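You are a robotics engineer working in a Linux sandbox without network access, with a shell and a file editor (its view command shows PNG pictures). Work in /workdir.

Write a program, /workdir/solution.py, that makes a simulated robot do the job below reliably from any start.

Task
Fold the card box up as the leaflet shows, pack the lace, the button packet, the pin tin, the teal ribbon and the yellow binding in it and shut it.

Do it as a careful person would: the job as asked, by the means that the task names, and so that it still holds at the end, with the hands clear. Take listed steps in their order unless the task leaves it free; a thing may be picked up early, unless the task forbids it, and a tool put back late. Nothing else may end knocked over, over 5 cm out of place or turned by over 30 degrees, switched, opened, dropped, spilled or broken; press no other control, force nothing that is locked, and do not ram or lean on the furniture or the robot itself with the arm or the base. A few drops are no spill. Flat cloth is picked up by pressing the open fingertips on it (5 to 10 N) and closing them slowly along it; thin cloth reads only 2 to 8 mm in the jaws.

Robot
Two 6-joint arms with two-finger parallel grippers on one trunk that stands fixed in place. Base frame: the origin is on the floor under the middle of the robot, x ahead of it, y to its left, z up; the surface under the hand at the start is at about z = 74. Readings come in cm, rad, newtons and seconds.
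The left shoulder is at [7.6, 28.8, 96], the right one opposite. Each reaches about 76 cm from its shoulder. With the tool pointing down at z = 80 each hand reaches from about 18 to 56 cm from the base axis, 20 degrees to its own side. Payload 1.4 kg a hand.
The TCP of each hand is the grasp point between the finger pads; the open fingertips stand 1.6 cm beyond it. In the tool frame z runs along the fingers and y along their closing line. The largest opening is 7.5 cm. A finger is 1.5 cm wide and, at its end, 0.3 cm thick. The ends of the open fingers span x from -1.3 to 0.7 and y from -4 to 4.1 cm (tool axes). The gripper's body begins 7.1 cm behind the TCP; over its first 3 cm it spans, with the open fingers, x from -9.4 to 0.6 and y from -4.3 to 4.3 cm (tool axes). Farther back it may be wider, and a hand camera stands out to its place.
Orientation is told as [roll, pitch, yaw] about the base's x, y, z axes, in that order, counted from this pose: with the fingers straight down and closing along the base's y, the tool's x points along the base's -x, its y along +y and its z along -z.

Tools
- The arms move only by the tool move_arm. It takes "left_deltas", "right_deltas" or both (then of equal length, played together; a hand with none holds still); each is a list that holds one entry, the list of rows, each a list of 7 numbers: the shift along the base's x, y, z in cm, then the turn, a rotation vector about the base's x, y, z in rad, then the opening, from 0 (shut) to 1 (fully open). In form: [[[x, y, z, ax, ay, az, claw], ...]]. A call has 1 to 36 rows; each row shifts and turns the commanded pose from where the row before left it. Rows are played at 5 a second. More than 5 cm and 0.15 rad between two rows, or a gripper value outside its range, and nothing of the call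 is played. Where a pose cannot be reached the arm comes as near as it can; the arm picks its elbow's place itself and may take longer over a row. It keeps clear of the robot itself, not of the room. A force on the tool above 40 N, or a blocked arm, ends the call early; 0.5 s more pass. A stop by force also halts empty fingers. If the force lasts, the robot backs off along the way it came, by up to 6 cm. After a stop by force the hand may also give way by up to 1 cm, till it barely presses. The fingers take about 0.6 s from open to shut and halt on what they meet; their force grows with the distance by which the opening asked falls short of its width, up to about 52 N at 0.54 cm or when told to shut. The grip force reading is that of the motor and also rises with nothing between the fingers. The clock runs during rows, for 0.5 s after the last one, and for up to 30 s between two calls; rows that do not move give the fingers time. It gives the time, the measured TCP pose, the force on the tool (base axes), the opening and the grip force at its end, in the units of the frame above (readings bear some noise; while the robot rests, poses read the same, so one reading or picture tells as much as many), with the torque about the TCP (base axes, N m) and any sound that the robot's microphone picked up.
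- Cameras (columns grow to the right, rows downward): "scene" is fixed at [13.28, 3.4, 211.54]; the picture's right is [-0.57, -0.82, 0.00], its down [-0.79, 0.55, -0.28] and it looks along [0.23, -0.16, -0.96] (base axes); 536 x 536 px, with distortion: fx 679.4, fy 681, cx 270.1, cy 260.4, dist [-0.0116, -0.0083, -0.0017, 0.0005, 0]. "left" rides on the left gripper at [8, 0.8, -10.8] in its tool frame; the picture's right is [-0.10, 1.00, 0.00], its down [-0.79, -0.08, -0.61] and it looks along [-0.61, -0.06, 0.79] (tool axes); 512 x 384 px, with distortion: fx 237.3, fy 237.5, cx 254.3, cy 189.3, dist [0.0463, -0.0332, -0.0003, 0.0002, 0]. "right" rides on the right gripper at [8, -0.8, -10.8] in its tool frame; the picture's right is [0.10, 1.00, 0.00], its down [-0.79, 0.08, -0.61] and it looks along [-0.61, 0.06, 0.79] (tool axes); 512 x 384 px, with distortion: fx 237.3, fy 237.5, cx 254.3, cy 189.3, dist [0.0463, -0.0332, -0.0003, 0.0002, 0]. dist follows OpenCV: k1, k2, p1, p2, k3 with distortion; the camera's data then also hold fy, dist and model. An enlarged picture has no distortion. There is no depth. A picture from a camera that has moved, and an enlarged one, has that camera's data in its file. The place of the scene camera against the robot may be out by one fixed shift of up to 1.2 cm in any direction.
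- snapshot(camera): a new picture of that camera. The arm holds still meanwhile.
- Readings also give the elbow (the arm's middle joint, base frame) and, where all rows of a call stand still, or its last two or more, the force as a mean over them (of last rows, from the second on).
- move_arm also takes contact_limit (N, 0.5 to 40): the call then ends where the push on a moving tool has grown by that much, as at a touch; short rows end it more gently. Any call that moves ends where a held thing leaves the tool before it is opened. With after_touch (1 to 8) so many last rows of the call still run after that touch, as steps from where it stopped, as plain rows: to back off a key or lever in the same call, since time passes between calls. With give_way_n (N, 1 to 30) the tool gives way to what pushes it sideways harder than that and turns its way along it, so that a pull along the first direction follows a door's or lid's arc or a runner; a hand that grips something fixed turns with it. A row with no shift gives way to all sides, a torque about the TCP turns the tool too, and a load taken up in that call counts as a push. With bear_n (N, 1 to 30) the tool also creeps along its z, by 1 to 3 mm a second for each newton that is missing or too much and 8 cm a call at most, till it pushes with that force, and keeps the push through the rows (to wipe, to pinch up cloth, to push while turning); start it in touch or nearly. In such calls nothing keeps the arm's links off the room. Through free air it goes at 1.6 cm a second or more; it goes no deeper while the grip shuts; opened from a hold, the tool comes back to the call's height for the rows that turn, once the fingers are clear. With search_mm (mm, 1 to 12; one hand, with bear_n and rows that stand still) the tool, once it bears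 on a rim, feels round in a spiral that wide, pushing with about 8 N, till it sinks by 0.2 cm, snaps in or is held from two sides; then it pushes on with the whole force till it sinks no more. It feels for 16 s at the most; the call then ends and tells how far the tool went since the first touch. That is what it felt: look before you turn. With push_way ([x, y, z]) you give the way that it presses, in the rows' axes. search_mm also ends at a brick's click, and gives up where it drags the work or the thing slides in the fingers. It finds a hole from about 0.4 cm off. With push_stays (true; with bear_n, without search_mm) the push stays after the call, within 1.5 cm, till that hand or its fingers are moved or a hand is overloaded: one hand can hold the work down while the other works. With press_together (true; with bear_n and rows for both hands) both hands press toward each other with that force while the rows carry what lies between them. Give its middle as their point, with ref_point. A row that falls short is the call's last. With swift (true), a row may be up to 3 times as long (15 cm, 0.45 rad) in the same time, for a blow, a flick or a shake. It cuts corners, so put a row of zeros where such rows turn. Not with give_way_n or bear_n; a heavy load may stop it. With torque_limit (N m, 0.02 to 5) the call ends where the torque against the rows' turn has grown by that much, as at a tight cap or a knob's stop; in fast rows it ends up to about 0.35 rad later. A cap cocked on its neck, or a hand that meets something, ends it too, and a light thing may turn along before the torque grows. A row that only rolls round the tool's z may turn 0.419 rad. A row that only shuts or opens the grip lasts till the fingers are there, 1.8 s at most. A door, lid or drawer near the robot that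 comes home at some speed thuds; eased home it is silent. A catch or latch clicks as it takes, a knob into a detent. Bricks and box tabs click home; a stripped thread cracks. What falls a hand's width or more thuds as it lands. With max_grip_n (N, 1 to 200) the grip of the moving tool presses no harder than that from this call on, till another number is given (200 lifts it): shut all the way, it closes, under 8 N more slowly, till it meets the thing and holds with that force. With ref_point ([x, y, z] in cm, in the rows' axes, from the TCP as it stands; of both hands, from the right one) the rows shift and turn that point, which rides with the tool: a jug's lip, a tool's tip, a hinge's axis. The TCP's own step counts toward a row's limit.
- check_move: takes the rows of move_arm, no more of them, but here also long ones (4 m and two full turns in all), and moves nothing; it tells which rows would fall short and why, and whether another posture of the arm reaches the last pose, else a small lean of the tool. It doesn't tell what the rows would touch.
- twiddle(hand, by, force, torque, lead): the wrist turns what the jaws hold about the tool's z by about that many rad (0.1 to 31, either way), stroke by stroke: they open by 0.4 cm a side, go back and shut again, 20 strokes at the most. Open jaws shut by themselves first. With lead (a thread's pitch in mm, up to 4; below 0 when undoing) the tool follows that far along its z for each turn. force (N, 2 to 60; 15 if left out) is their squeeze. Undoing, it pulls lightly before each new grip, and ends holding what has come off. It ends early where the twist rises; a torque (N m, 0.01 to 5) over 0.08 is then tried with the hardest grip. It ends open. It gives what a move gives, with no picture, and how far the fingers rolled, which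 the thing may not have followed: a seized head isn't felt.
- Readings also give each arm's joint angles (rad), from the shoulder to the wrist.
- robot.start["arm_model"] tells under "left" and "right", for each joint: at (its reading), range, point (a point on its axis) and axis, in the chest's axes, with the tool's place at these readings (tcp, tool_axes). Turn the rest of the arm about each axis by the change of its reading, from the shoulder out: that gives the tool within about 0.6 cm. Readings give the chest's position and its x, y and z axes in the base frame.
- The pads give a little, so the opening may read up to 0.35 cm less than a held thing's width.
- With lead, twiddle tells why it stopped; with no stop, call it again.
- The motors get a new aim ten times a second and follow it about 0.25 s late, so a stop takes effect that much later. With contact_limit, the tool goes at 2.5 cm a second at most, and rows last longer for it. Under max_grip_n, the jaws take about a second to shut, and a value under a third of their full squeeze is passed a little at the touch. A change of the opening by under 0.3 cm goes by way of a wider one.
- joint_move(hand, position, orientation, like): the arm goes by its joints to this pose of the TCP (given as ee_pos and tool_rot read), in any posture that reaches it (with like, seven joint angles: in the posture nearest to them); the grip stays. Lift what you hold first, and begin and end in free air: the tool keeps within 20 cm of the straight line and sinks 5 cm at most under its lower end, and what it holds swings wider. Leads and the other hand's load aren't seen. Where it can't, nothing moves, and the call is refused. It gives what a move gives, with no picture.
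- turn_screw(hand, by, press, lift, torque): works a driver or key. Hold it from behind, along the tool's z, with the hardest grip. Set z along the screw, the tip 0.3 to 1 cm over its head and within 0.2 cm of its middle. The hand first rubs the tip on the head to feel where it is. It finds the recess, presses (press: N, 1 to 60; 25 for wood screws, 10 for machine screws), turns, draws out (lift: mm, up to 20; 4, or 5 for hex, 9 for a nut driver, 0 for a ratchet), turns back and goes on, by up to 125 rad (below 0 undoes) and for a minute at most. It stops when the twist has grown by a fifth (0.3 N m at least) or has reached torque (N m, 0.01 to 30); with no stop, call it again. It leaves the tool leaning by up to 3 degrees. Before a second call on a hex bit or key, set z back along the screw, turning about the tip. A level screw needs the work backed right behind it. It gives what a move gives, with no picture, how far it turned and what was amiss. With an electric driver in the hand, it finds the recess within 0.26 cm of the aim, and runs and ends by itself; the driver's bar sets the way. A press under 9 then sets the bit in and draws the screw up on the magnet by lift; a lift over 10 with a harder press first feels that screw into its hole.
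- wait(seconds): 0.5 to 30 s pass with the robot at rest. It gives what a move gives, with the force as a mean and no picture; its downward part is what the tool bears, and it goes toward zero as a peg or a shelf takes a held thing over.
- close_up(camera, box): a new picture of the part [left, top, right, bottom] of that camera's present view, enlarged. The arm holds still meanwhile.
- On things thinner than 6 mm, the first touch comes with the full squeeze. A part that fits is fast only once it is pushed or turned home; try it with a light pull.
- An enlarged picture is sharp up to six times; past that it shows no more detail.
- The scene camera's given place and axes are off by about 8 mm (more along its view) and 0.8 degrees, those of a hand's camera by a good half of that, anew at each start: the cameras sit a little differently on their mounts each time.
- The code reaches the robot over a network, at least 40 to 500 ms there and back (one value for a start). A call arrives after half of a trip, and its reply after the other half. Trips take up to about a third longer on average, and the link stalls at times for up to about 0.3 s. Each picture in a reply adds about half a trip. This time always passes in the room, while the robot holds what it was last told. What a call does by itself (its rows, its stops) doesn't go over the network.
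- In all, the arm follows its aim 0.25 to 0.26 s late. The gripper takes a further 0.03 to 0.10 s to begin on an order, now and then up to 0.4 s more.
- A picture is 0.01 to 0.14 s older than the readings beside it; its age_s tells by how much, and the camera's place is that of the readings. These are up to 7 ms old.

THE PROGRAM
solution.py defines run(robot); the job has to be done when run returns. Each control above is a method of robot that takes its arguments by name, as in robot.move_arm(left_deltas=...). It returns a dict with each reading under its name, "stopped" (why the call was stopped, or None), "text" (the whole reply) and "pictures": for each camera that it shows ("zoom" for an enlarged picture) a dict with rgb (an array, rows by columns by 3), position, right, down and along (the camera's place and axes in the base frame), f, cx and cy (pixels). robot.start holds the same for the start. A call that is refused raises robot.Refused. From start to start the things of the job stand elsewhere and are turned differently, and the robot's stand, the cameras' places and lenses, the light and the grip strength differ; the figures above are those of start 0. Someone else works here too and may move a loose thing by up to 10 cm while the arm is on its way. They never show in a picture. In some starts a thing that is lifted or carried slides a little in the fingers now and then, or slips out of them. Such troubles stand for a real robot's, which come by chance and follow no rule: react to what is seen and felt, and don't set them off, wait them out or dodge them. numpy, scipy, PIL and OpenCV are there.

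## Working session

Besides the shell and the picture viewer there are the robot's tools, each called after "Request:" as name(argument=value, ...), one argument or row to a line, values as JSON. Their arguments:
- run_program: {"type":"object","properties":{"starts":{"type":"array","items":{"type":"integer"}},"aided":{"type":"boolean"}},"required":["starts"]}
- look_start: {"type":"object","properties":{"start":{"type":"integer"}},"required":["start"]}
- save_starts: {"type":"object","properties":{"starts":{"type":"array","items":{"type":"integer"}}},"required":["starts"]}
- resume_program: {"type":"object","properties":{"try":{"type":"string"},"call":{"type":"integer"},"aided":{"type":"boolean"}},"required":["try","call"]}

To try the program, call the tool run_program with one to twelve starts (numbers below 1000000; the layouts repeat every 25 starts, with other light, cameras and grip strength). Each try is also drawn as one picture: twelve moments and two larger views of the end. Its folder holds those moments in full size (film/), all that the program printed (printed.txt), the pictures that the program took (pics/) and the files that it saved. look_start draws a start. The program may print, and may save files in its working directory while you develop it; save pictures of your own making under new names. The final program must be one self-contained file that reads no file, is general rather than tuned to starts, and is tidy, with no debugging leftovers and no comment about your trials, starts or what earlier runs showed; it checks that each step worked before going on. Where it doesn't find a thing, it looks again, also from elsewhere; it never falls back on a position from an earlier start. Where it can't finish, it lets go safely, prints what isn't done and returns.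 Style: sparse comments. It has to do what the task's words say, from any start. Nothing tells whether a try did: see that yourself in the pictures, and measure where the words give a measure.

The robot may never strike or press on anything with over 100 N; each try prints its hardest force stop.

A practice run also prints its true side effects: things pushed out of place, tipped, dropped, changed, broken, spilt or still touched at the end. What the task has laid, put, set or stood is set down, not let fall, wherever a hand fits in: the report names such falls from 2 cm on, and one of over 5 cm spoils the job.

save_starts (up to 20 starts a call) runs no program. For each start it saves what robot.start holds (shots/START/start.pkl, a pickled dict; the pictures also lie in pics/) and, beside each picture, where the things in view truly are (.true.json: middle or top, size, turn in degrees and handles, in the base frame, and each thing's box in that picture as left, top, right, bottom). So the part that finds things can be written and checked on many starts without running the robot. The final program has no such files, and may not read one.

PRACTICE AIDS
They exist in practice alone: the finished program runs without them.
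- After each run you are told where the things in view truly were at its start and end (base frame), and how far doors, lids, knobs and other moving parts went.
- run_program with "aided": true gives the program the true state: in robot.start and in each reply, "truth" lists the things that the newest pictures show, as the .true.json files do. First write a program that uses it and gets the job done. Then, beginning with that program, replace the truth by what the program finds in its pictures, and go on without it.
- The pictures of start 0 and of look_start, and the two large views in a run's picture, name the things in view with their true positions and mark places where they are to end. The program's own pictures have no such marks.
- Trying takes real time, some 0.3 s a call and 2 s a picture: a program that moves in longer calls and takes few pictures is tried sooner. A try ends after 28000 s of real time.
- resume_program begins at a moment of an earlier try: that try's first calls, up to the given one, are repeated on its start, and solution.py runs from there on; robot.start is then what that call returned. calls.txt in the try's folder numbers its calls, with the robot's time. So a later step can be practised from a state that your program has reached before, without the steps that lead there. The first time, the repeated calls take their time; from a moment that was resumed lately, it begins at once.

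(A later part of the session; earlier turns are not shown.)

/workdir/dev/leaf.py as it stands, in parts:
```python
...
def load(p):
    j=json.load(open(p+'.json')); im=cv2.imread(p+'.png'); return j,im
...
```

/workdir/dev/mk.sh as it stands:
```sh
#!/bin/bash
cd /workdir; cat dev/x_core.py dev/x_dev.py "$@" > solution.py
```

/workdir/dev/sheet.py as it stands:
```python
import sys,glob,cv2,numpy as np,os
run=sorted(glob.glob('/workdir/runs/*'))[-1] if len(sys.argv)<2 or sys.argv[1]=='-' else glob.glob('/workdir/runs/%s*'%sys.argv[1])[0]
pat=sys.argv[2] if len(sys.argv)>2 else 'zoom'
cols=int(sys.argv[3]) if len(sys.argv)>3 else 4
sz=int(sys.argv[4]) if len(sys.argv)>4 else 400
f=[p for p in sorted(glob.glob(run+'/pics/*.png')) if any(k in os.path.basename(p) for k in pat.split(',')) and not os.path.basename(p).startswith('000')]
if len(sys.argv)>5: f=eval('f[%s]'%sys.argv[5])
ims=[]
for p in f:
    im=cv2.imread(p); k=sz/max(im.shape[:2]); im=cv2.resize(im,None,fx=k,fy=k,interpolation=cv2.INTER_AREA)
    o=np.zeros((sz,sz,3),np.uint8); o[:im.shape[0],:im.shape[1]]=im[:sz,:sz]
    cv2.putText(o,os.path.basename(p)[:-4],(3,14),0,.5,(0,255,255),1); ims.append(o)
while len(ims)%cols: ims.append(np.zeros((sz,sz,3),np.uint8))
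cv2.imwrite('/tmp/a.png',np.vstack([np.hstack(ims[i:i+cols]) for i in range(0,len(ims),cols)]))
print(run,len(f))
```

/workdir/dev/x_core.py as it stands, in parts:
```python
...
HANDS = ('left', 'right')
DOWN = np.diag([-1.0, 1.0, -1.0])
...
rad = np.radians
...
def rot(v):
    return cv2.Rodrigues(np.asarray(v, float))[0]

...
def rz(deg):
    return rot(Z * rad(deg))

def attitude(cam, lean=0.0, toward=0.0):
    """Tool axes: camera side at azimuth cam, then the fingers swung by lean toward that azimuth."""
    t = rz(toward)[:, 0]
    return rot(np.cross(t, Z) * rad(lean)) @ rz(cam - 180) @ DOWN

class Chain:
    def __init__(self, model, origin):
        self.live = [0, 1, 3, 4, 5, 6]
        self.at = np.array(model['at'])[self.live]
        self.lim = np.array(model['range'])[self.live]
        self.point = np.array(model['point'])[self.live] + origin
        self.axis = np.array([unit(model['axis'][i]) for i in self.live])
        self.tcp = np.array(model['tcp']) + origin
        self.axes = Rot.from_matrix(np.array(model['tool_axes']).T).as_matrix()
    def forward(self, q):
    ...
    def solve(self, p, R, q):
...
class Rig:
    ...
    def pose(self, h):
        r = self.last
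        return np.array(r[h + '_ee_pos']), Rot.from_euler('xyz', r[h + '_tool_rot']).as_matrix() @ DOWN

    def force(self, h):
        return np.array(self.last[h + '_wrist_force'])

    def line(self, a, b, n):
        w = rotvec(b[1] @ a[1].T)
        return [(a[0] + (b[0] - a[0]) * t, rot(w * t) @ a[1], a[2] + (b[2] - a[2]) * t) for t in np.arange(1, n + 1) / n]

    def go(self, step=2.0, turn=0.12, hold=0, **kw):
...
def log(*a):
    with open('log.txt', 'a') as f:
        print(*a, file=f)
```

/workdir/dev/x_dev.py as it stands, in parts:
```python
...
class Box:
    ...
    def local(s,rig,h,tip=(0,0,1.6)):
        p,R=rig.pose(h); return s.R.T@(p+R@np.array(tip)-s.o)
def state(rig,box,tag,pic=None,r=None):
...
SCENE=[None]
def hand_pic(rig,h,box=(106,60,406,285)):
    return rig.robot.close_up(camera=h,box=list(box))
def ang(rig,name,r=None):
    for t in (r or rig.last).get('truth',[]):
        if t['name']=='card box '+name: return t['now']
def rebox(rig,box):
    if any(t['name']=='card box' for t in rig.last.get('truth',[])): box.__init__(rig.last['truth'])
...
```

View /tmp/a.png

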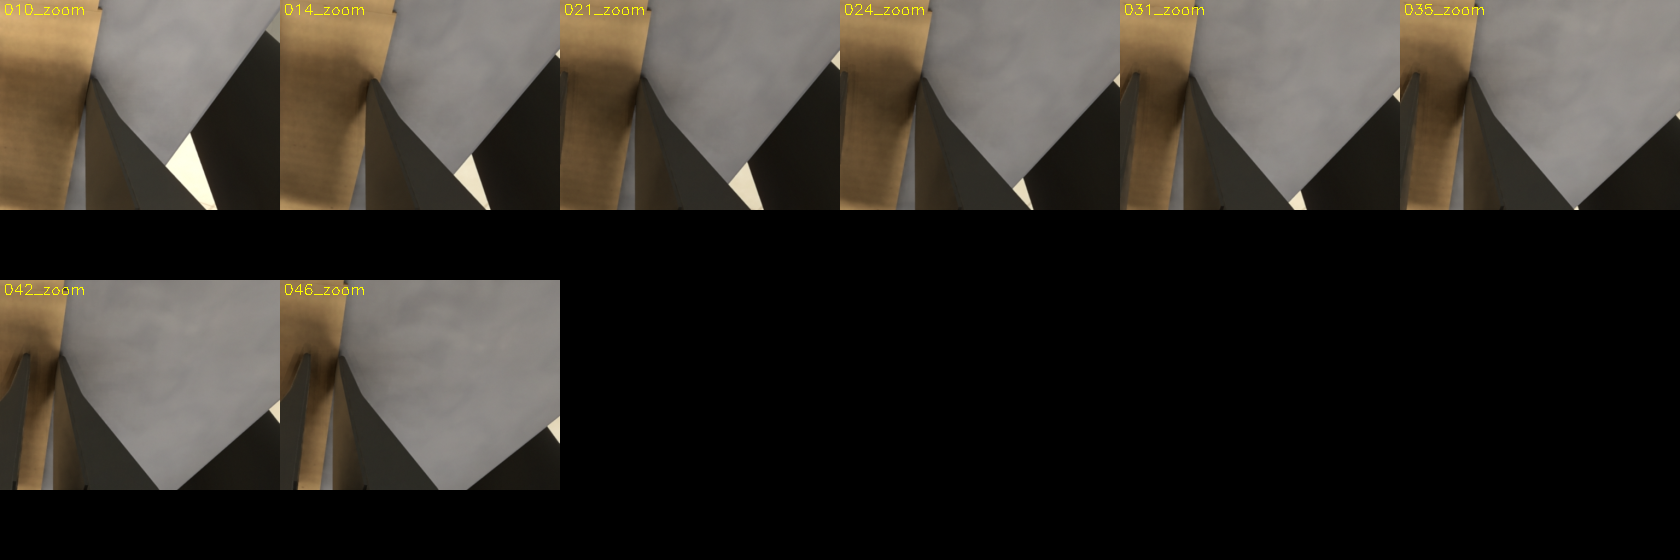

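```bash
cd /workdir; cat > dev/stiff.py <<'EOF'
import pickle,sys,glob
exec(open('/workdir/dev/x_core.py').read())
np.set_printoptions(precision=3,suppress=True,linewidth=200)
A=[];B=[]
for f in sys.argv[1:]:
    m,D=pickle.load(open(f,'rb'))
    for d in D:
        for h in HANDS:
            r=d['r']; c=Chain(m[h],np.array([0,0,96.]))
            q=np.array(r[h+'_joint angles'])[c.live]
            p,R,pts,axs=c.forward(q)
            pm=np.array(r[h+'_ee_pos']); Rm=Rot.from_euler('xyz',r[h+'_tool_rot']).as_matrix()@DOWN
            qc,e=c.solve(d['cmd'][h][0],d['cmd'][h][1],q); qm,e=c.solve(pm,Rm,q)
            F=np.array(r[h+'_wrist_force']); T=np.array(r[h+'_ft_torque'])
            tau=np.cross(axs,p-pts)@F/100+axs@T
            if h=='right' or '007' in f: A.append(qm-qc); B.append(tau)
A=np.array(A);B=np.array(B)
for j in range(6):
    k=np.polyfit(A[:,j],B[:,j],1); print(j,k,np.corrcoef(A[:,j],B[:,j])[0,1],A[:,j].std(),B[:,j].std())
print('fk err',p-pm)
EOF
python3 dev/stiff.py runs/008*/data.pkl
cat > dev/e3.py <<'EOF'
def run(robot):
    SCENE[0]=robot.start['pictures']['scene']
    rig=Rig(robot); box=Box(robot.start['truth'])
    RL=attitude(130,15,-50); RR=attitude(230,15,50)
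    rig.go(left=box.pose((0,12,12),RL),right=box.pose((0,-12,12),RR),step=3)
    rig.go(left=box.pose((0,12,1.5),RL),right=box.pose((0,-12,1.5),RR))
    rig.go(left=box.pose((0,12,-.6),RL),right=box.pose((0,-12,-.6),RR),step=.5); state(rig,box,'press')
    box.o=np.array([42.5,-8,74.]); box.R=rz(0)
    rig.go(left=box.pose((0,12,-.6),RL),right=box.pose((0,-12,-.6),RR),step=.7); state(rig,box,'dragged')
    rig.go(left=box.pose((0,12,5),RL),right=box.pose((0,-12,5),RR)); rig.last['truth']=robot.snapshot(camera='scene')['truth']; rebox(rig,box); state(rig,box,'up')
    RR=attitude(270,20,20)
    sg=np.sign(-RR[0,1])
    def fin(u,z,w=0,v=-3): return box.pose((u,v,z),RR,w/7.5,tip=(0,sg*w/2,1.6))
    def st(tag,pic=False):
        r=hand_pic(rig,'right',(56,40,456,340)) if pic else None
        rebox(rig,box)
        log(tag,ang(rig,'left side'),ang(rig,'left front ear'),box.o,box.yaw,'fin',box.local(rig,'right'),rig.force('right'),'L',rig.force('left'))
    def arc(a,r,w=0): 
        return fin(-9.15-r*np.cos(rad(a))-0.3,r*np.sin(rad(a)),w)
    rig.go(left=box.pose((4,6,5),RL),right=fin(-16,5))
    rig.go(left=box.pose((4,6,-1),RL),step=.6)
    rig.go(right=fin(-16,-1)); 
    rig.go(right=fin(-14,-1),step=.5); st('in',1)
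    for top in (10,20,40,60,90,110,130,150):
        rig.go(right=[arc(a,3.8) for a in range(0,top+1,10)],step=1,hold=3); st('arc%d'%top,1)
        rig.go(right=[arc(a,3.8) for a in range(top,-1,-10)]+[fin(-14,-1)],step=1,hold=3); st('back')
        rig.last=robot.wait(seconds=5); st('wait')
    rig.last=robot.wait(seconds=30); st('wait',1)
    rig.last=robot.wait(seconds=30); st('wait')
EOF
dev/mk.sh dev/e3.py
```

```text
0 [13.724 -0.043] 0.20167181386392985 0.002726869089750845 0.185570010160042
1 [54.802 -0.177] 0.750448183042073 0.007084276948080287 0.5173299414835544
2 [68.849 -0.422] 0.754717195545345 0.0056143431332916546 0.5121671875818798
3 [9.09  0.101] 0.7736590741017343 0.024221477046319603 0.2845798271882972
4 [11.184  0.011] 0.4889556738769747 0.0054580276301548275 0.12484382452763006
5 [7.34  0.017] 0.6329904820902378 0.004402195982662856 0.05104338376710853
fk err [-0.003  0.007 -0.017]
```

Request:
run_program(
  starts=[6],
  aided=true,
)

```text
start 6: the program ran to its end; ended at 200 s after 46 calls; force stops 0; side effects: trim box is still touched; trim box left side is still touched; picture: runs/009_start6/film.png
truly, at the start (base frame, cm): card box middle [49.2, -11.8, 74.1], turned 12.0 degrees; lace middle [51.3, 34.4, 74.9], turned -86.0 degrees; card box inside top [49.1, -11.7, 74.3], turned 12.0 degrees; button packet middle [71.0, 32.6, 74.9], turned -90.0 degrees; pin tin middle [39.0, -35.6, 74.9], turned 112.0 degrees; teal ribbon middle [61.4, -42.0, 74.9], turned 150.0 degrees; yellow binding middle [65.0, -32.3, 74.9], turned -24.0 degrees; card box left side middle [37.9, -14.2, 74.1], turned to 0.0 degrees (shut 90.0, open 0.0); card box left back ear middle [35.7, -3.9, 74.1], turned to 0.0 degrees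 (shut 90.0, open 0.0); card box left front ear middle [40.1, -24.7, 74.1], turned to -0.0 degrees (shut 90.0, open 0.0); card box left lid wing middle [34.5, 6.5, 74.1], turned to 0.0 degrees (shut 90.0, open 0.0); card box back wall middle [47.0, -1.5, 74.1], turned to -0.0 degrees (shut 90.0, open 0.0); card box front wall middle [51.4, -22.2, 74.1], turned to -0.0 degrees (shut 90.0, open 0.0); card box wall top middle [51.9, -24.9, 74.1], turned to -0.0 degrees (shut 90.0, open 0.0); card box inner wall middle [52.5, -27.5, 74.1], turned to 0.0 degrees (shut 90.0, open 0.0); card box lid flap middle [42.9, 17.7, 74.1], turned to 0.0 degrees (shut 90.0, open 0.0)
truly, at the end (base frame, cm): card box middle [46.3, -9.9, 74.1], turned 7.0 degrees; lace middle [51.3, 34.4, 74.9], turned -86.0 degrees; card box inside top [46.3, -9.8, 74.3], turned 7.0 degrees; button packet middle [71.0, 32.6, 74.9], turned -90.0 degrees; pin tin middle [39.0, -35.6, 74.9], turned 112.0 degrees; teal ribbon middle [61.4, -42.0, 74.9], turned 150.0 degrees; yellow binding middle [65.0, -32.3, 74.9], turned -24.0 degrees; card box left side middle [34.8, -11.3, 74.1], turned to -0.1 degrees (shut 90.0, open 0.0); card box back wall middle [45.0, 0.6, 74.1], turned to 0.0 degrees (shut 90.0, open 0.0); card box left front ear middle [36.1, -22.0, 74.2], turned to 0.2 degrees (shut 90.0, open 0.0); card box right back ear middle [56.5, 1.9, 74.2], turned to 0.0 degrees (shut 90.0, open 0.0); card box right side middle [57.8, -8.6, 74.2], turned to 0.0 degrees (shut 90.0, open 0.0); card box left back ear middle [33.6, -0.9, 74.2], turned to 0.2 degrees (shut 90.0, open 0.0); card box lid middle [43.8, 10.5, 74.1], turned to -0.0 degrees (shut 90.0, open 0.0); card box right lid wing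 middle [54.3, 12.1, 74.2], turned to 0.0 degrees (shut 90.0, open 0.0); card box front wall middle [47.6, -20.4, 74.1], turned to 0.0 degrees (shut 90.0, open 0.0)
truly, parts that move: card box left side turns from 90 (shut) to 0 (open) degrees: 0 at the start, -0.1 to 0 on the way, -0.1 at the end; card box left back ear turns from 90 (shut) to 0 (open) degrees: 0 at the start, 0 to 0.2 on the way, 0.2 at the end; card box left front ear turns from 90 (shut) to 0 (open) degrees: -0 at the start, -0 to 0.2 on the way, 0.2 at the end; card box left lid wing turns from 90 (shut) to 0 (open) degrees: 0 at the start, 0 to 0.1 on the way, 0.1 at the end; card box back wall turns from 90 (shut) to 0 (open) degrees: -0 at the start, -0 to 0.1 on the way, 0 at the end; card box front wall turns from 90 (shut) to 0 (open) degrees: -0 at the start, -0 to -0 on the way, 0 at the end; card box wall top turns from 90 (shut) to 0 (open) degrees: -0 at the start, -0 to 0.1 on the way, 0.1 at the end; card box inner wall turns from 90 (shut) to 0 (open) degrees: 0 at the start, 0 to 0 on the way, -0 at the end
```

```bash
cd /workdir; cat $(ls -d runs/* | tail -1)/log.txt; python3 dev/sheet.py - zoom,scene 6 280
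```

```text
press t8 |  | box [49.2, -11.8, 74.1] 12.0 0 | L [-0.02 11.93  0.66] [-2.7  2.3  4. ] R [  0.16 -12.14   0.36] [ 0.7 -0.1  4.7]
dragged t12 |  | box [46.2, -10.0, 74.2] 7.0 0 | L [ 1.64 10.57  0.7 ] [ 1.3 -1.5  2.2] R [  2.44 -12.09   0.38] [ 3.8 -0.2  3.3]
up t14 |  | box [46.1, -9.9, 74.2] 7.0 0 | L [-1.9  14.32  4.91] [ 4.1 -3.  -1.1] R [-4.75 -9.94  4.72] [ 0.4  0.4 -1.1]
in 0.0 0.0 [46.1 -9.9 74. ] 7.0 fin [-14.18  -3.01  -0.84] [-1.1  0.6  0. ] L [-0.5  1.1  4.1]
arc10 0.0 0.0 [46.1 -9.9 74. ] 7.0 fin [-14.15  -3.25   0.01] [-1.9 -0.4 -1.7] L [-0.9  0.4  4.4]
back 0.0 0.0 [46.1 -9.9 74. ] 7.0 fin [-14.24  -3.    -1.05] [-0.8  0.3  1.4] L [-1.4  0.8  5.1]
wait 0.0 0.0 [46.1 -9.9 74. ] 7.0 fin [-14.24  -2.99  -1.05] [0.  0.5 0.9] L [-1.5  1.3  5.7]
arc20 0.0 0.0 [46.1 -9.9 74. ] 7.0 fin [-13.23  -3.01   1.06] [ 0.3  0.2 -0.4] L [-1.   1.4  4.3]
back -0.1 0.1 [46.1 -9.9 74. ] 7.0 fin [-13.06  -2.89   0.37] [-6.6 -1.4 16.7] L [0.1 0.6 5.2]
wait -0.1 0.1 [46.1 -9.9 74. ] 7.0 fin [-13.05  -2.89   0.37] [-6.2 -1.8 15.9] L [0.7 0.5 4.5]
arc40 -0.0 0.1 [46.1 -9.9 74. ] 7.0 fin [-12.49  -3.06   2.2 ] [ 0.2  0.  -1. ] L [-1.   0.4  5. ]
back -0.1 0.1 [46.1 -9.9 74. ] 7.0 fin [-13.2   -2.95   0.37] [-4.8 -1.5 14.8] L [1.  0.7 3.5]
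wait -0.1 0.1 [46.2 -9.9 74. ] 7.0 fin [-13.29  -2.94   0.37] [-5.3 -1.7 14.2] L [0.7 0.1 5.7]
arc60 0.0 0.1 [46.2 -9.9 74. ] 7.0 fin [-11.51  -3.09   3.06] [-0.5  0.  -0.2] L [-0.1 -0.1  5.2]
back -0.1 0.1 [46.2 -9.9 74. ] 7.0 fin [-13.09  -2.96   0.36] [-4.7 -0.8 14.3] L [0.1 0.6 3.7]
wait -0.1 0.1 [46.2 -9.9 74. ] 7.0 fin [-13.08  -2.96   0.36] [-3.6 -1.2 14.6] L [-0.4  1.1  4.4]
arc90 0.0 0.1 [46.2 -9.9 74. ] 7.0 fin [-9.59 -2.92  3.77] [-1.2 -0.4  0.2] L [0.  0.4 5.4]
back -0.1 0.1 [46.2 -9.9 74. ] 7.0 fin [-13.13  -2.97   0.37] [-3.8 -0.8 14.2] L [-0.1 -0.4  4.7]
wait -0.1 0.1 [46.2 -9.9 74. ] 7.0 fin [-13.12  -2.97   0.37] [-4.3 -1.5 14.5] L [0.5 0.4 4.6]
arc110 -0.0 0.1 [46.2 -9.9 74. ] 7.0 fin [-8.29 -3.06  3.61] [-0.3 -0.3  0.1] L [-0.7  0.6  4.6]
back -0.1 0.1 [46.2 -9.9 74. ] 7.0 fin [-13.17  -2.88   0.36] [-6.4 -0.9 16.6] L [-0.5 -0.5  4.7]
wait -0.1 0.1 [46.2 -9.9 74. ] 7.0 fin [-13.16  -2.88   0.36] [-5.4 -0.9 15.2] L [-0.4  0.6  5.8]
arc130 0.0 0.1 [46.2 -9.9 74. ] 7.0 fin [-7.03 -3.05  2.87] [-0.4 -0.3  0.8] L [-0.7  0.3  5.4]
back -0.1 0.1 [46.2 -9.9 74. ] 7.0 fin [-13.11  -2.9    0.37] [-5.3 -1.  15.8] L [0.2 0.8 4.5]
wait -0.1 0.1 [46.2 -9.9 74. ] 7.0 fin [-13.09  -2.89   0.37] [-5.4 -2.  15.9] L [0.1 1.  5.2]
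arc150 0.0 0.1 [46.2 -9.9 74. ] 7.0 fin [-6.21 -3.25  1.84] [-1.1  0.   0.9] L [-0.2  0.5  4.8]
back -0.1 0.1 [46.2 -9.9 74. ] 7.0 fin [-13.33  -3.01   0.39] [-5.3 -1.6 14.4] L [-0.5  0.5  3.9]
wait -0.1 0.1 [46.2 -9.9 74. ] 7.0 fin [-13.33  -3.01   0.39] [-4.  -1.6 14.2] L [0.  0.2 5.1]
wait -0.1 0.2 [46.3 -9.9 74. ] 7.0 fin [-13.37  -2.99   0.39] [-5.5 -2.1 14.6] L [-1.2  1.3  5.3]
wait -0.1 0.2 [46.3 -9.9 74. ] 7.0 fin [-13.31  -3.     0.37] [-5.4 -1.8 13.8] L [-1.   0.2  5.2]
/workdir/runs/009_start6 11
```

View /tmp/a.png

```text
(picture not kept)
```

```bash
cd /workdir; cat > dev/e3.py <<'EOF'
def run(robot):
    SCENE[0]=robot.start['pictures']['scene']
    rig=Rig(robot); box=Box(robot.start['truth'])
    RL=attitude(130,15,-50); RR=attitude(230,15,50)
    rig.go(left=box.pose((0,12,12),RL),right=box.pose((0,-12,12),RR),step=3)
    for z,step in ((-.2,.7),(-1.2,.7),(-.2,.25),(-.6,2),(-.6,.7),(-.6,.7)):
        rig.go(left=box.pose((0,12,1.5),RL),right=box.pose((0,-12,1.5),RR))
        rig.go(left=box.pose((0,12,z),RL),right=box.pose((0,-12,z),RR),step=.5)
        o=box.o.copy(); box.o=o-[4,0,0]
        rig.go(left=box.pose((0,12,z),RL),right=box.pose((0,-12,z),RR),step=step); f=(rig.force('left'),rig.force('right'))
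        rig.go(left=box.pose((0,12,2),RL),right=box.pose((0,-12,2),RR)); rebox(rig,box); log('drag',z,step,box.o-o,box.yaw,*f)
        if box.o[0]<42.5: break
    rig.last['truth']=robot.snapshot(camera='scene')['truth']
    RR=attitude(270,20,20)
    def fin(u,z,w=0,v=-3): return box.pose((u,v,z),RR,w/7.5)
    def st(tag,pic=False):
        r=hand_pic(rig,'right',(56,40,456,340)) if pic else None
        rebox(rig,box)
        log(tag,ang(rig,'left side'),ang(rig,'left front ear'),box.o,box.yaw,'fin',box.local(rig,'right'),rig.force('right'))
    def arc(a,r,w=0): 
        return fin(-9.15-r*np.cos(rad(a))-0.3,r*np.sin(rad(a)),w)
    rig.go(left=box.pose((4,6,5),RL),right=fin(-16,5))
    rig.go(left=box.pose((4,6,-1),RL),step=.6)
    rig.go(right=fin(-16,-1.5)); 
    rig.go(right=fin(-13.2,-1.5),step=.5); st('in',1)
    for top in (10,20,40,60,90,110,130,150):
        rig.go(right=[arc(a,3.5) for a in range(0,top+1,10)],step=1,hold=3); st('arc%d'%top,1)
        if (ang(rig,'left side') or 0)<1 and top>10: return
        rig.go(right=[arc(a,3.5) for a in range(top,-1,-10)]+[fin(-13.2,-1.5)],step=1,hold=3); a=ang(rig,'left side')
        rig.last=robot.wait(seconds=5); log('   back',a,ang(rig,'left side'))
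    rig.last=robot.wait(seconds=30); st('wait',1)
    rig.last=robot.wait(seconds=30); st('wait')
EOF
dev/mk.sh dev/e3.py
```

```text
(no output)
```

Request:
run_program(
  starts=[6],
  aided=true,
)

```text
start 6: the program ran to its end; ended at 80 s after 37 calls; force stops 0; side effects: trim box is still touched; picture: runs/010_start6/film.png
truly, at the start (base frame, cm): card box middle [49.2, -11.8, 74.1], turned 12.0 degrees; lace middle [51.3, 34.4, 74.9], turned -86.0 degrees; card box inside top [49.1, -11.7, 74.3], turned 12.0 degrees; button packet middle [71.0, 32.6, 74.9], turned -90.0 degrees; pin tin middle [39.0, -35.6, 74.9], turned 112.0 degrees; teal ribbon middle [61.4, -42.0, 74.9], turned 150.0 degrees; yellow binding middle [65.0, -32.3, 74.9], turned -24.0 degrees; card box left side middle [37.9, -14.2, 74.1], turned to 0.0 degrees (shut 90.0, open 0.0); card box left back ear middle [35.7, -3.9, 74.1], turned to 0.0 degrees (shut 90.0, open 0.0); card box left front ear middle [40.1, -24.7, 74.1], turned to -0.0 degrees (shut 90.0, open 0.0); card box left lid wing middle [34.5, 6.5, 74.1], turned to 0.0 degrees (shut 90.0, open 0.0); card box back wall middle [47.0, -1.5, 74.1], turned to -0.0 degrees (shut 90.0, open 0.0); card box front wall middle [51.4, -22.2, 74.1], turned to -0.0 degrees (shut 90.0, open 0.0); card box wall top middle [51.9, -24.9, 74.1], turned to -0.0 degrees (shut 90.0, open 0.0); card box inner wall middle [52.5, -27.5, 74.1], turned to 0.0 degrees (shut 90.0, open 0.0); card box lid flap middle [42.9, 17.7, 74.1], turned to 0.0 degrees (shut 90.0, open 0.0)
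truly, at the end (base frame, cm): card box middle [42.6, -12.6, 74.4], turned 12.0 degrees; lace middle [51.3, 34.4, 74.9], turned -86.0 degrees; card box inside top [42.6, -12.5, 74.6], turned 12.0 degrees; button packet middle [71.0, 32.6, 74.9], turned -90.0 degrees; pin tin middle [39.0, -35.6, 74.9], turned 112.0 degrees; teal ribbon middle [61.4, -42.0, 74.9], turned 150.0 degrees; yellow binding middle [65.0, -32.3, 74.9], turned -24.0 degrees; card box left side middle [31.4, -15.1, 74.0], turned to -10.8 degrees (shut 90.0, open 0.0); card box back wall middle [40.4, -2.3, 74.1], turned to 2.0 degrees (shut 90.0, open 0.0); card box left front ear middle [33.6, -25.6, 74.4], turned to 1.3 degrees (shut 90.0, open 0.0); card box right back ear middle [51.7, 0.1, 74.2], turned to 1.9 degrees (shut 90.0, open 0.0); card box right side middle [53.9, -10.2, 74.4], turned to 0.0 degrees (shut 90.0, open 0.0); card box left back ear middle [29.2, -4.8, 73.6], turned to 0.0 degrees (shut 90.0, open 0.0); card box lid middle [38.3, 7.5, 74.2], turned to -0.0 degrees (shut 90.0, open 0.0); card box front wall middle [44.8, -23.0, 74.8], turned to -0.0 degrees (shut 90.0, open 0.0); card box right lid wing middle [48.5, 10.1, 74.2], turned to 0.1 degrees (shut 90.0, open 0.0)
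truly, parts that move: card box left side turns from 90 (shut) to 0 (open) degrees: 0 at the start, -26.2 to 2 on the way, -10.8 at the end; card box left back ear turns from 90 (shut) to 0 (open) degrees: 0 at the start, 0 to 0 on the way, 0 at the end; card box left front ear turns from 90 (shut) to 0 (open) degrees: -0 at the start, -0 to 1.4 on the way, 1.3 at the end; card box left lid wing turns from 90 (shut) to 0 (open) degrees: 0 at the start, 0 to 0.1 on the way, 0.1 at the end; card box back wall turns from 90 (shut) to 0 (open) degrees: -0 at the start, -0 to 4.7 on the way, 2 at the end; card box front wall turns from 90 (shut) to 0 (open) degrees: -0 at the start, -0 to -0 on the way, -0 at the end; card box wall top turns from 90 (shut) to 0 (open) degrees: -0 at the start, -0 to 0.3 on the way, 0.3 at the end; card box inner wall turns from 90 (shut) to 0 (open) degrees: 0 at the start, 0 to 0 on the way, -0 at the end
```

```bash
cd /workdir; cat $(ls -d runs/* | tail -1)/log.txt; python3 dev/sheet.py - zoom,scene 6 280
```

```text
drag -0.2 0.7 [-1.5 -0.1  0. ] 12.0 [ 5.3 -3.7  1.3] [2.  0.7 0.7]
drag -1.2 0.7 [-1.1 -0.1  0. ] 12.0 [ 3.1 -0.3  3.6] [ 5.1 -0.6  3.4]
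drag -0.2 0.25 [-1.6 -0.1  0. ] 11.0 [ 2.8 -1.1  0.3] [ 2.3 -0.5  0.9]
drag -0.6 2 [-1.3 -0.1  0. ] 11.0 [ 4.5 -2.7  1.8] [ 3.2 -0.6  2.4]
drag -0.6 0.7 [-1.5 -0.1  0. ] 11.0 [ 1.5 -0.3  2.3] [ 4.  -0.5  1.5]
in -0.7 0.1 [ 42.2 -12.3  74. ] 11.0 fin [-13.78  -3.12  -1.6 ] [-2.3  0.6  0.9]
arc10 2.0 0.1 [ 42.3 -12.4  74. ] 12.0 fin [-14.    -2.95   0.13] [-1.4  0.5 -1.1]
   back -0.7 -0.6
arc20 1.4 0.1 [ 42.6 -12.5  74. ] 13.0 fin [-13.58  -2.74   0.98] [ 0.2  0.9 -0.8]
   back -25.4 -26.2
arc40 -10.9 1.3 [ 42.6 -12.6  74. ] 12.0 fin [-12.33  -3.15   2.23] [ 0.3  0.  -0.3]
/workdir/runs/010_start6 5
```

View /tmp/a.png

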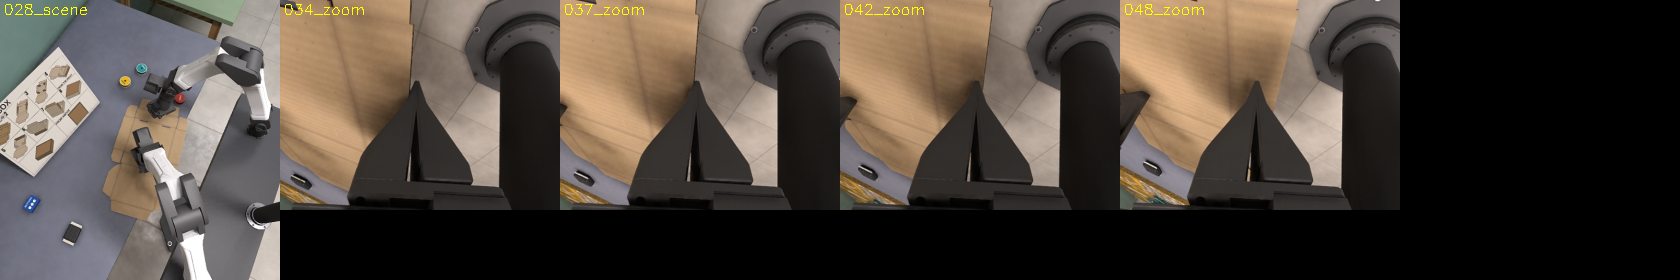

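```bash
cd /workdir; python3 - <<'EOF'
s=open('dev/x_core.py').read()
a=s.index('def attitude'); b=s.index('class Chain')
s=s[:a]+'''def attitude(cam, lu=0.0, lv=0.0):
    """Tool axes: camera side at azimuth cam, the fingers swung toward +v by lv, then toward +u by lu."""
    return rot([0, -rad(lu), 0]) @ rot([rad(lv), 0, 0]) @ rz(cam - 180) @ DOWN

STIFF = np.array([80.0, 80, 80, 10, 10, 10])

'''+s[b:]
s=s.replace('''    def line(self''','''    def joints(self, h):
        return np.array(self.last[h + '_joint angles'])[self.chain[h].live]

    def loaded(self, h, pose, force, tip=(0, 0, 1.6)):
        """The command under which the soft arm stands at pose while its tip exerts force."""
        c = self.chain[h]
        q, _ = c.solve(pose[0], pose[1], self.joints(h))
        p, R, pts, axs = c.forward(q)
        tau = np.cross(axs, p + R @ np.array(tip) - pts) @ np.asarray(force, float) / 100
        return (*c.forward(q + tau / STIFF)[:2], pose[2])

    def line(self''')
open('dev/x_core.py','w').write(s)
EOF
cat > dev/e4.py <<'EOF'
def run(robot):
    SCENE[0]=robot.start['pictures']['scene']
    rig=Rig(robot); box=Box(robot.start['truth'])
    RL=attitude(110,10,-30); RR=attitude(270,10,25)
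    sg=np.sign(-RR[0,1]); v0=0
    def tip(w): return (0.6,sg*w/2,1.6)
    def fin(u,z,w,F=0,Fz=0): return rig.loaded('right',box.pose((u,v0,z),RR,w/7.5,tip=tip(w)),box.R@[F,0,-Fz],tip(w))
    def st(tag,pic=False):
        r=hand_pic(rig,'right',(230,110,430,260)) if pic else None
        rebox(rig,box)
        log(tag,ang(rig,'left side'),box.o[:2],box.yaw,'fin',box.local(rig,'right',tip(rig.last['right_gripper_width'])),box.R.T@rig.force('right'),'L',box.R.T@rig.force('left'))
    rig.go(left=box.pose((6,v0+5,8),RL),right=fin(-14.6,8,6),step=3)
    rig.go(left=box.pose((6,v0,1.5),RL),right=fin(-14.6,1.5,6))
    rig.go(left=box.pose((6,v0,0.3),RL),step=.5)
    rig.go(left=rig.loaded('left',box.pose((6,v0,0.5),RL),[0,0,-15]),step=.5); st('hold')
    for F,step in ((3,.3),(5,.3),(5,2),(8,1)):
        rig.go(right=fin(-14.4,1.5,6))
        rig.go(right=fin(-14.4,0,6,0,1),step=.5); st('down')
        rig.go(right=fin(-13.95,0,6,F,1),step=.4,hold=2); st('in %.1f'%F,1)
        for a in ((3,6,10,20,30) if step<1 else (30,)):
            rig.go(right=fin(-9.15-4.8*np.cos(rad(a)),4.8*np.sin(rad(a)),6,F*(1-a/50),-0.5),step=step); st('  arc%d'%a,a in(6,30))
        if (ang(rig,'left side') or 0)>5: break
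    else: return
    def arc(a,r): return fin(-9.15-r*np.cos(rad(a)),r*np.sin(rad(a)),6)
    rig.go(right=fin(-15,2,6),step=.5); st('off',1)
    rig.go(right=fin(-15,0.3,6),step=.5)
    rig.go(right=fin(-13,0.4,6),step=.5); st('under',1)
    for top in (60,90,110,130,150):
        rig.go(right=[arc(a,3.8) for a in range(10,top+1,10)],step=1,hold=2); st('arc%d'%top,1)
        rig.go(right=[arc(a,3.8) for a in range(top,19,-10)],step=1); a=ang(rig,'left side')
        rig.last=robot.wait(seconds=5); log('   back',a,ang(rig,'left side'))
    rig.last=robot.wait(seconds=30); st('wait',1)
    rig.last=robot.wait(seconds=30); st('wait')
EOF
dev/mk.sh dev/e4.py
```

```text
(no output)
```

Request:
run_program(
  starts=[7],
  aided=true,
)

```text
start 7: the program ran to its end; ended at 54 s after 38 calls; force stops 0; side effects: trim box is still touched; picture: runs/011_start7/film.png
truly, at the start (base frame, cm): card box middle [44.5, -1.4, 74.1], turned 3.0 degrees; lace middle [42.0, 43.9, 74.9], turned -100.0 degrees; card box inside top [44.5, -1.2, 74.3], turned 3.0 degrees; button packet middle [52.6, 52.4, 74.9], turned -169.0 degrees; pin tin middle [37.3, -42.2, 74.9], turned 109.0 degrees; teal ribbon middle [30.4, -30.1, 74.9], turned -52.0 degrees; yellow binding middle [58.0, -27.4, 74.9], turned 116.0 degrees; card box left front ear middle [33.7, -12.8, 74.1], turned to -0.0 degrees (shut 90.0, open 0.0); card box inner wall middle [45.5, -17.4, 74.1], turned to 0.0 degrees (shut 90.0, open 0.0); card box wall top middle [45.3, -14.7, 74.1], turned to -0.0 degrees (shut 90.0, open 0.0); card box front wall middle [45.2, -12.0, 74.1], turned to -0.0 degrees (shut 90.0, open 0.0); card box left side middle [33.0, -2.1, 74.1], turned to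 0.0 degrees (shut 90.0, open 0.0); card box right front ear middle [56.7, -11.4, 74.1], turned to -0.0 degrees (shut 90.0, open 0.0); card box lid flap middle [42.7, 28.8, 74.1], turned to 0.0 degrees (shut 90.0, open 0.0); card box left back ear middle [32.4, 8.4, 74.1], turned to 0.0 degrees (shut 90.0, open 0.0); card box right side middle [56.1, -0.7, 74.1], turned to 0.0 degrees (shut 90.0, open 0.0)
truly, at the end (base frame, cm): card box middle [44.5, -1.4, 74.1], turned 3.0 degrees; lace middle [42.0, 43.9, 74.9], turned -100.0 degrees; card box inside top [44.5, -1.2, 74.3], turned 3.0 degrees; button packet middle [52.6, 52.4, 74.9], turned -169.0 degrees; pin tin middle [37.3, -42.2, 74.9], turned 109.0 degrees; teal ribbon middle [30.4, -30.1, 74.9], turned -52.0 degrees; yellow binding middle [58.0, -27.4, 74.9], turned 116.0 degrees; card box right side middle [56.1, -0.7, 74.1], turned to 0.1 degrees (shut 90.0, open 0.0); card box left side middle [33.0, -2.1, 74.2], turned to 0.0 degrees (shut 90.0, open 0.0); card box right back ear middle [55.4, 9.8, 74.2], turned to 0.0 degrees (shut 90.0, open 0.0); card box back wall middle [43.9, 9.2, 74.1], turned to 0.0 degrees (shut 90.0, open 0.0); card box left back ear middle [32.4, 8.4, 74.2], turned to 0.0 degrees (shut 90.0, open 0.0); card box front wall middle [45.2, -12.0, 74.2], turned to 0.0 degrees (shut 90.0, open 0.0); card box right front ear middle [56.7, -11.4, 74.2], turned to 0.0 degrees (shut 90.0, open 0.0); card box wall top middle [45.3, -14.7, 74.2], turned to -0.0 degrees (shut 90.0, open 0.0); card box inner wall middle [45.5, -17.4, 74.2], turned to -0.0 degrees (shut 90.0, open 0.0)
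truly, parts that move: card box left front ear turns from 90 (shut) to 0 (open) degrees: -0 at the start, -0 to -0 on the way, -0 at the end; card box inner wall turns from 90 (shut) to 0 (open) degrees: 0 at the start, 0 to 0 on the way, -0 at the end; card box wall top turns from 90 (shut) to 0 (open) degrees: -0 at the start, -0 to -0 on the way, -0 at the end; card box front wall turns from 90 (shut) to 0 (open) degrees: -0 at the start, -0 to -0 on the way, 0 at the end; card box left side turns from 90 (shut) to 0 (open) degrees: 0 at the start, 0 to 0 on the way, 0 at the end; card box right front ear turns from 90 (shut) to 0 (open) degrees: -0 at the start, -0 to -0 on the way, 0 at the end; card box lid flap turns from 90 (shut) to 0 (open) degrees: 0 at the start, 0 to 0 on the way, 0 at the end; card box left back ear turns from 90 (shut) to 0 (open) degrees: 0 at the start, 0 to 0 on the way, 0 at the end
```

```bash
cd /workdir; cat $(ls -d runs/* | tail -1)/log.txt; python3 dev/sheet.py - zoom,scene 6 280
```

```text
hold 0.0 [44.5 -1.4] 3.0 fin [-14.49  -0.04   1.62] [-0.67  0.64  0.  ] L [-0.13 -0.59 15.3 ]
down 0.0 [44.5 -1.4] 3.0 fin [-14.62  -0.28  -0.11] [-0.6   0.03  1.6 ] L [ 0.11  0.19 15.4 ]
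in 3.0 0.0 [44.5 -1.4] 3.0 fin [-11.87   0.36   0.51] [-1.5  -0.02  1.  ] L [-0.1   0.01 14.2 ]
  arc3 0.0 [44.5 -1.4] 3.0 fin [-11.77   0.6    0.76] [ 0.89 -0.25 -1.2 ] L [ 0.69 -0.14 14.9 ]
  arc6 0.0 [44.5 -1.4] 3.0 fin [-11.67   0.6    1.08] [-0.08  0.4  -0.4 ] L [-0.26  0.71 14.1 ]
  arc10 0.0 [44.5 -1.4] 3.0 fin [-11.91   0.41   1.21] [ 1.54  0.72 -2.3 ] L [ 0.16 -0.81 15.1 ]
  arc20 0.0 [44.5 -1.4] 3.0 fin [-12.23   0.33   1.84] [ 0.46 -0.83 -1.2 ] L [-0.2   0.01 14.8 ]
  arc30 0.0 [44.5 -1.4] 3.0 fin [-12.29   0.22   2.54] [ 1.98  1.5  -0.9 ] L [ 0.34  0.68 15.6 ]
down 0.0 [44.5 -1.4] 3.0 fin [-14.37  -0.31  -0.1 ] [-0.06  0.8   1.8 ] L [-0.3   0.02 13.9 ]
in 5.0 0.0 [44.5 -1.4] 3.0 fin [-10.31   0.75   1.11] [-0.91 -0.25  0.5 ] L [-0.5   0.03 15.9 ]
  arc3 0.0 [44.5 -1.4] 3.0 fin [-10.21   1.03   1.43] [-1.08 -1.55  0.4 ] L [ 0.18 -0.31 14.3 ]
  arc6 0.0 [44.5 -1.4] 3.0 fin [-10.27   0.92   1.61] [ 0.13  0.59 -0.5 ] L [-0.76  0.84 14.6 ]
  arc10 0.0 [44.5 -1.4] 3.0 fin [-10.66   0.94   1.82] [ 0.81  0.16 -2.  ] L [ 0.25 -1.01 13.8 ]
  arc20 0.0 [44.5 -1.4] 3.0 fin [-11.21   0.57   2.24] [-1.21 -0.14 -0.6 ] L [-1.05 -0.95 14.1 ]
  arc30 0.0 [44.5 -1.4] 3.0 fin [-11.68   0.4    2.69] [ 0.47 -0.53 -0.7 ] L [-0.48  0.43 14.5 ]
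down 0.0 [44.5 -1.4] 3.0 fin [-14.49  -0.19  -0.06] [ 0.25 -0.91  1.1 ] L [ 0.14  0.69 14.5 ]
in 5.0 0.0 [44.5 -1.4] 3.0 fin [-10.36   0.74   1.1 ] [-0.89  0.25  0.  ] L [-0.87  0.55 14.5 ]
  arc30 0.0 [44.5 -1.4] 3.0 fin [-11.64   0.46   2.95] [-2.78 -1.46  0.7 ] L [-0.36 -1.18 14.7 ]
down 0.0 [44.5 -1.4] 3.0 fin [-14.52  -0.23  -0.09] [-0.4  -0.08  1.3 ] L [ 0.09 -0.2  14.5 ]
in 8.0 0.0 [44.5 -1.4] 3.0 fin [-7.7   1.42  2.29] [0.02 0.3  0.7 ] L [-0.8  -0.06 14.6 ]
  arc30 0.0 [44.5 -1.4] 3.0 fin [-10.49   0.65   3.17] [-1.78 -1.51 -1.7 ] L [ 0.41  0.18 15.3 ]
/workdir/runs/011_start7 10
```

View /tmp/a.png

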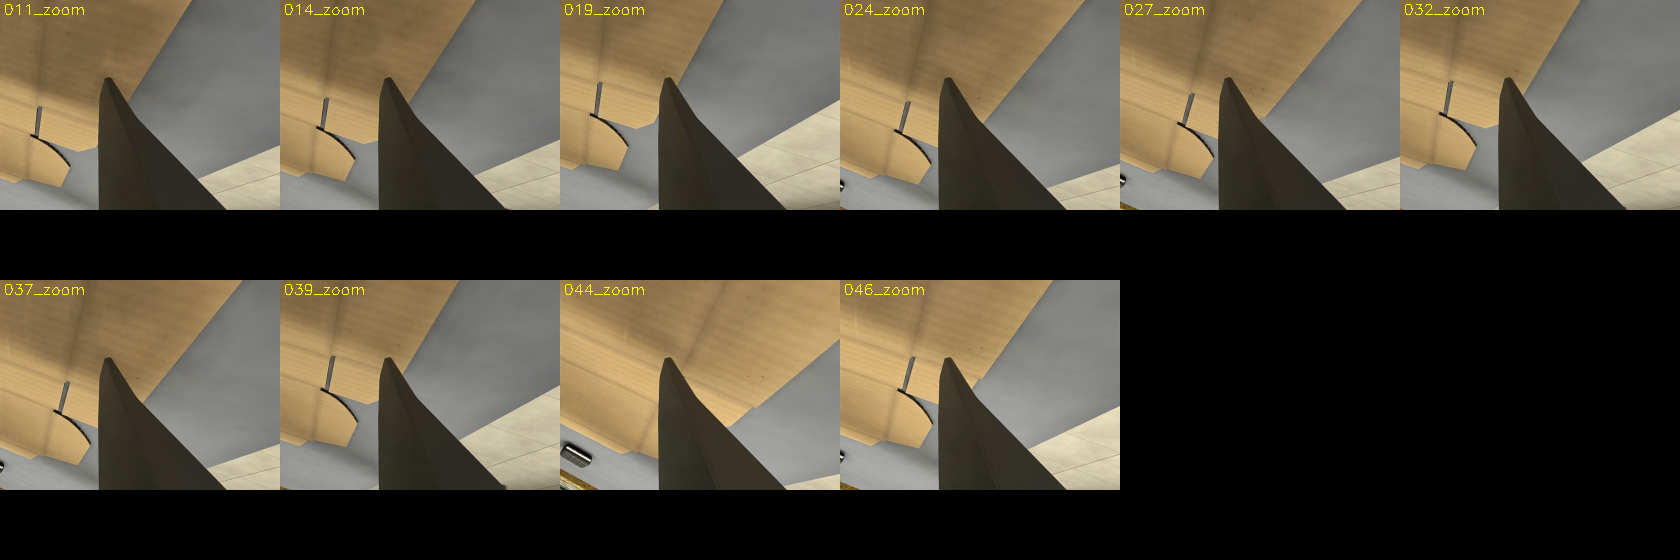

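```bash
cd /workdir; python3 - <<'EOF'
s=open('dev/e4.py').read()
s=s.replace('''        rig.go(right=fin(-13.95,0,6,F,1),step=.4,hold=2); st('in %.1f'%F,1)''','''        rig.go(right=fin(-12.7,0,6,0,2),step=.3,hold=2); st('slide',1)
        rig.go(right=fin(-13.95,0,6,F,2),step=.4,hold=2); st('in %.1f'%F,1)''')
s=s.replace("(3,6,10,20,30) if","(0,3,6,10,30) if").replace("a in(6,30)","a in(3,30)").replace("(230,110,430,260)","(270,125,370,200)").replace(",'L',box.R.T@rig.force('left')","")
open('dev/e4.py','w').write(s)
EOF
dev/mk.sh dev/e4.py
```

```text
(no output)
```

Request:
run_program(
  starts=[7],
  aided=true,
)

```text
start 7: the program ran to its end; ended at 63 s after 46 calls; force stops 0; side effects: trim box is still touched; picture: runs/012_start7/film.png
truly, at the start (base frame, cm): card box middle [44.5, -1.4, 74.1], turned 3.0 degrees; lace middle [42.0, 43.9, 74.9], turned -100.0 degrees; card box inside top [44.5, -1.2, 74.3], turned 3.0 degrees; button packet middle [52.6, 52.4, 74.9], turned -169.0 degrees; pin tin middle [37.3, -42.2, 74.9], turned 109.0 degrees; teal ribbon middle [30.4, -30.1, 74.9], turned -52.0 degrees; yellow binding middle [58.0, -27.4, 74.9], turned 116.0 degrees; card box left front ear middle [33.7, -12.8, 74.1], turned to -0.0 degrees (shut 90.0, open 0.0); card box inner wall middle [45.5, -17.4, 74.1], turned to 0.0 degrees (shut 90.0, open 0.0); card box wall top middle [45.3, -14.7, 74.1], turned to -0.0 degrees (shut 90.0, open 0.0); card box front wall middle [45.2, -12.0, 74.1], turned to -0.0 degrees (shut 90.0, open 0.0); card box left side middle [33.0, -2.1, 74.1], turned to 0.0 degrees (shut 90.0, open 0.0); card box right front ear middle [56.7, -11.4, 74.1], turned to -0.0 degrees (shut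 90.0, open 0.0); card box lid flap middle [42.7, 28.8, 74.1], turned to 0.0 degrees (shut 90.0, open 0.0); card box left back ear middle [32.4, 8.4, 74.1], turned to 0.0 degrees (shut 90.0, open 0.0); card box right side middle [56.1, -0.7, 74.1], turned to 0.0 degrees (shut 90.0, open 0.0)
truly, at the end (base frame, cm): card box middle [44.7, -1.4, 74.1], turned 3.0 degrees; lace middle [42.0, 43.9, 74.9], turned -100.0 degrees; card box inside top [44.7, -1.2, 74.3], turned 3.0 degrees; button packet middle [52.6, 52.4, 74.9], turned -169.0 degrees; pin tin middle [37.3, -42.2, 74.9], turned 109.0 degrees; teal ribbon middle [30.4, -30.1, 74.9], turned -52.0 degrees; yellow binding middle [58.0, -27.4, 74.9], turned 116.0 degrees; card box right side middle [56.3, -0.7, 74.2], turned to 0.1 degrees (shut 90.0, open 0.0); card box left side middle [33.2, -2.1, 74.2], turned to 0.3 degrees (shut 90.0, open 0.0); card box right back ear middle [55.6, 9.8, 74.2], turned to 0.1 degrees (shut 90.0, open 0.0); card box back wall middle [44.1, 9.2, 74.1], turned to 0.0 degrees (shut 90.0, open 0.0); card box left back ear middle [32.6, 8.4, 74.2], turned to 0.0 degrees (shut 90.0, open 0.0); card box front wall middle [45.3, -11.9, 74.2], turned to 0.0 degrees (shut 90.0, open 0.0); card box right front ear middle [56.9, -11.4, 74.2], turned to 0.0 degrees (shut 90.0, open 0.0); card box wall top middle [45.5, -14.7, 74.2], turned to -0.0 degrees (shut 90.0, open 0.0); card box inner wall middle [45.7, -17.4, 74.2], turned to -0.0 degrees (shut 90.0, open 0.0)
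truly, parts that move: card box left front ear turns from 90 (shut) to 0 (open) degrees: -0 at the start, -0 to -0 on the way, -0 at the end; card box inner wall turns from 90 (shut) to 0 (open) degrees: 0 at the start, 0 to 0 on the way, -0 at the end; card box wall top turns from 90 (shut) to 0 (open) degrees: -0 at the start, -0 to -0 on the way, -0 at the end; card box front wall turns from 90 (shut) to 0 (open) degrees: -0 at the start, -0 to -0 on the way, 0 at the end; card box left side turns from 90 (shut) to 0 (open) degrees: 0 at the start, 0 to 8 on the way, 0.3 at the end; card box right front ear turns from 90 (shut) to 0 (open) degrees: -0 at the start, -0 to -0 on the way, 0 at the end; card box lid flap turns from 90 (shut) to 0 (open) degrees: 0 at the start, 0 to 0 on the way, 0 at the end; card box left back ear turns from 90 (shut) to 0 (open) degrees: 0 at the start, 0 to 0 on the way, 0 at the end
```

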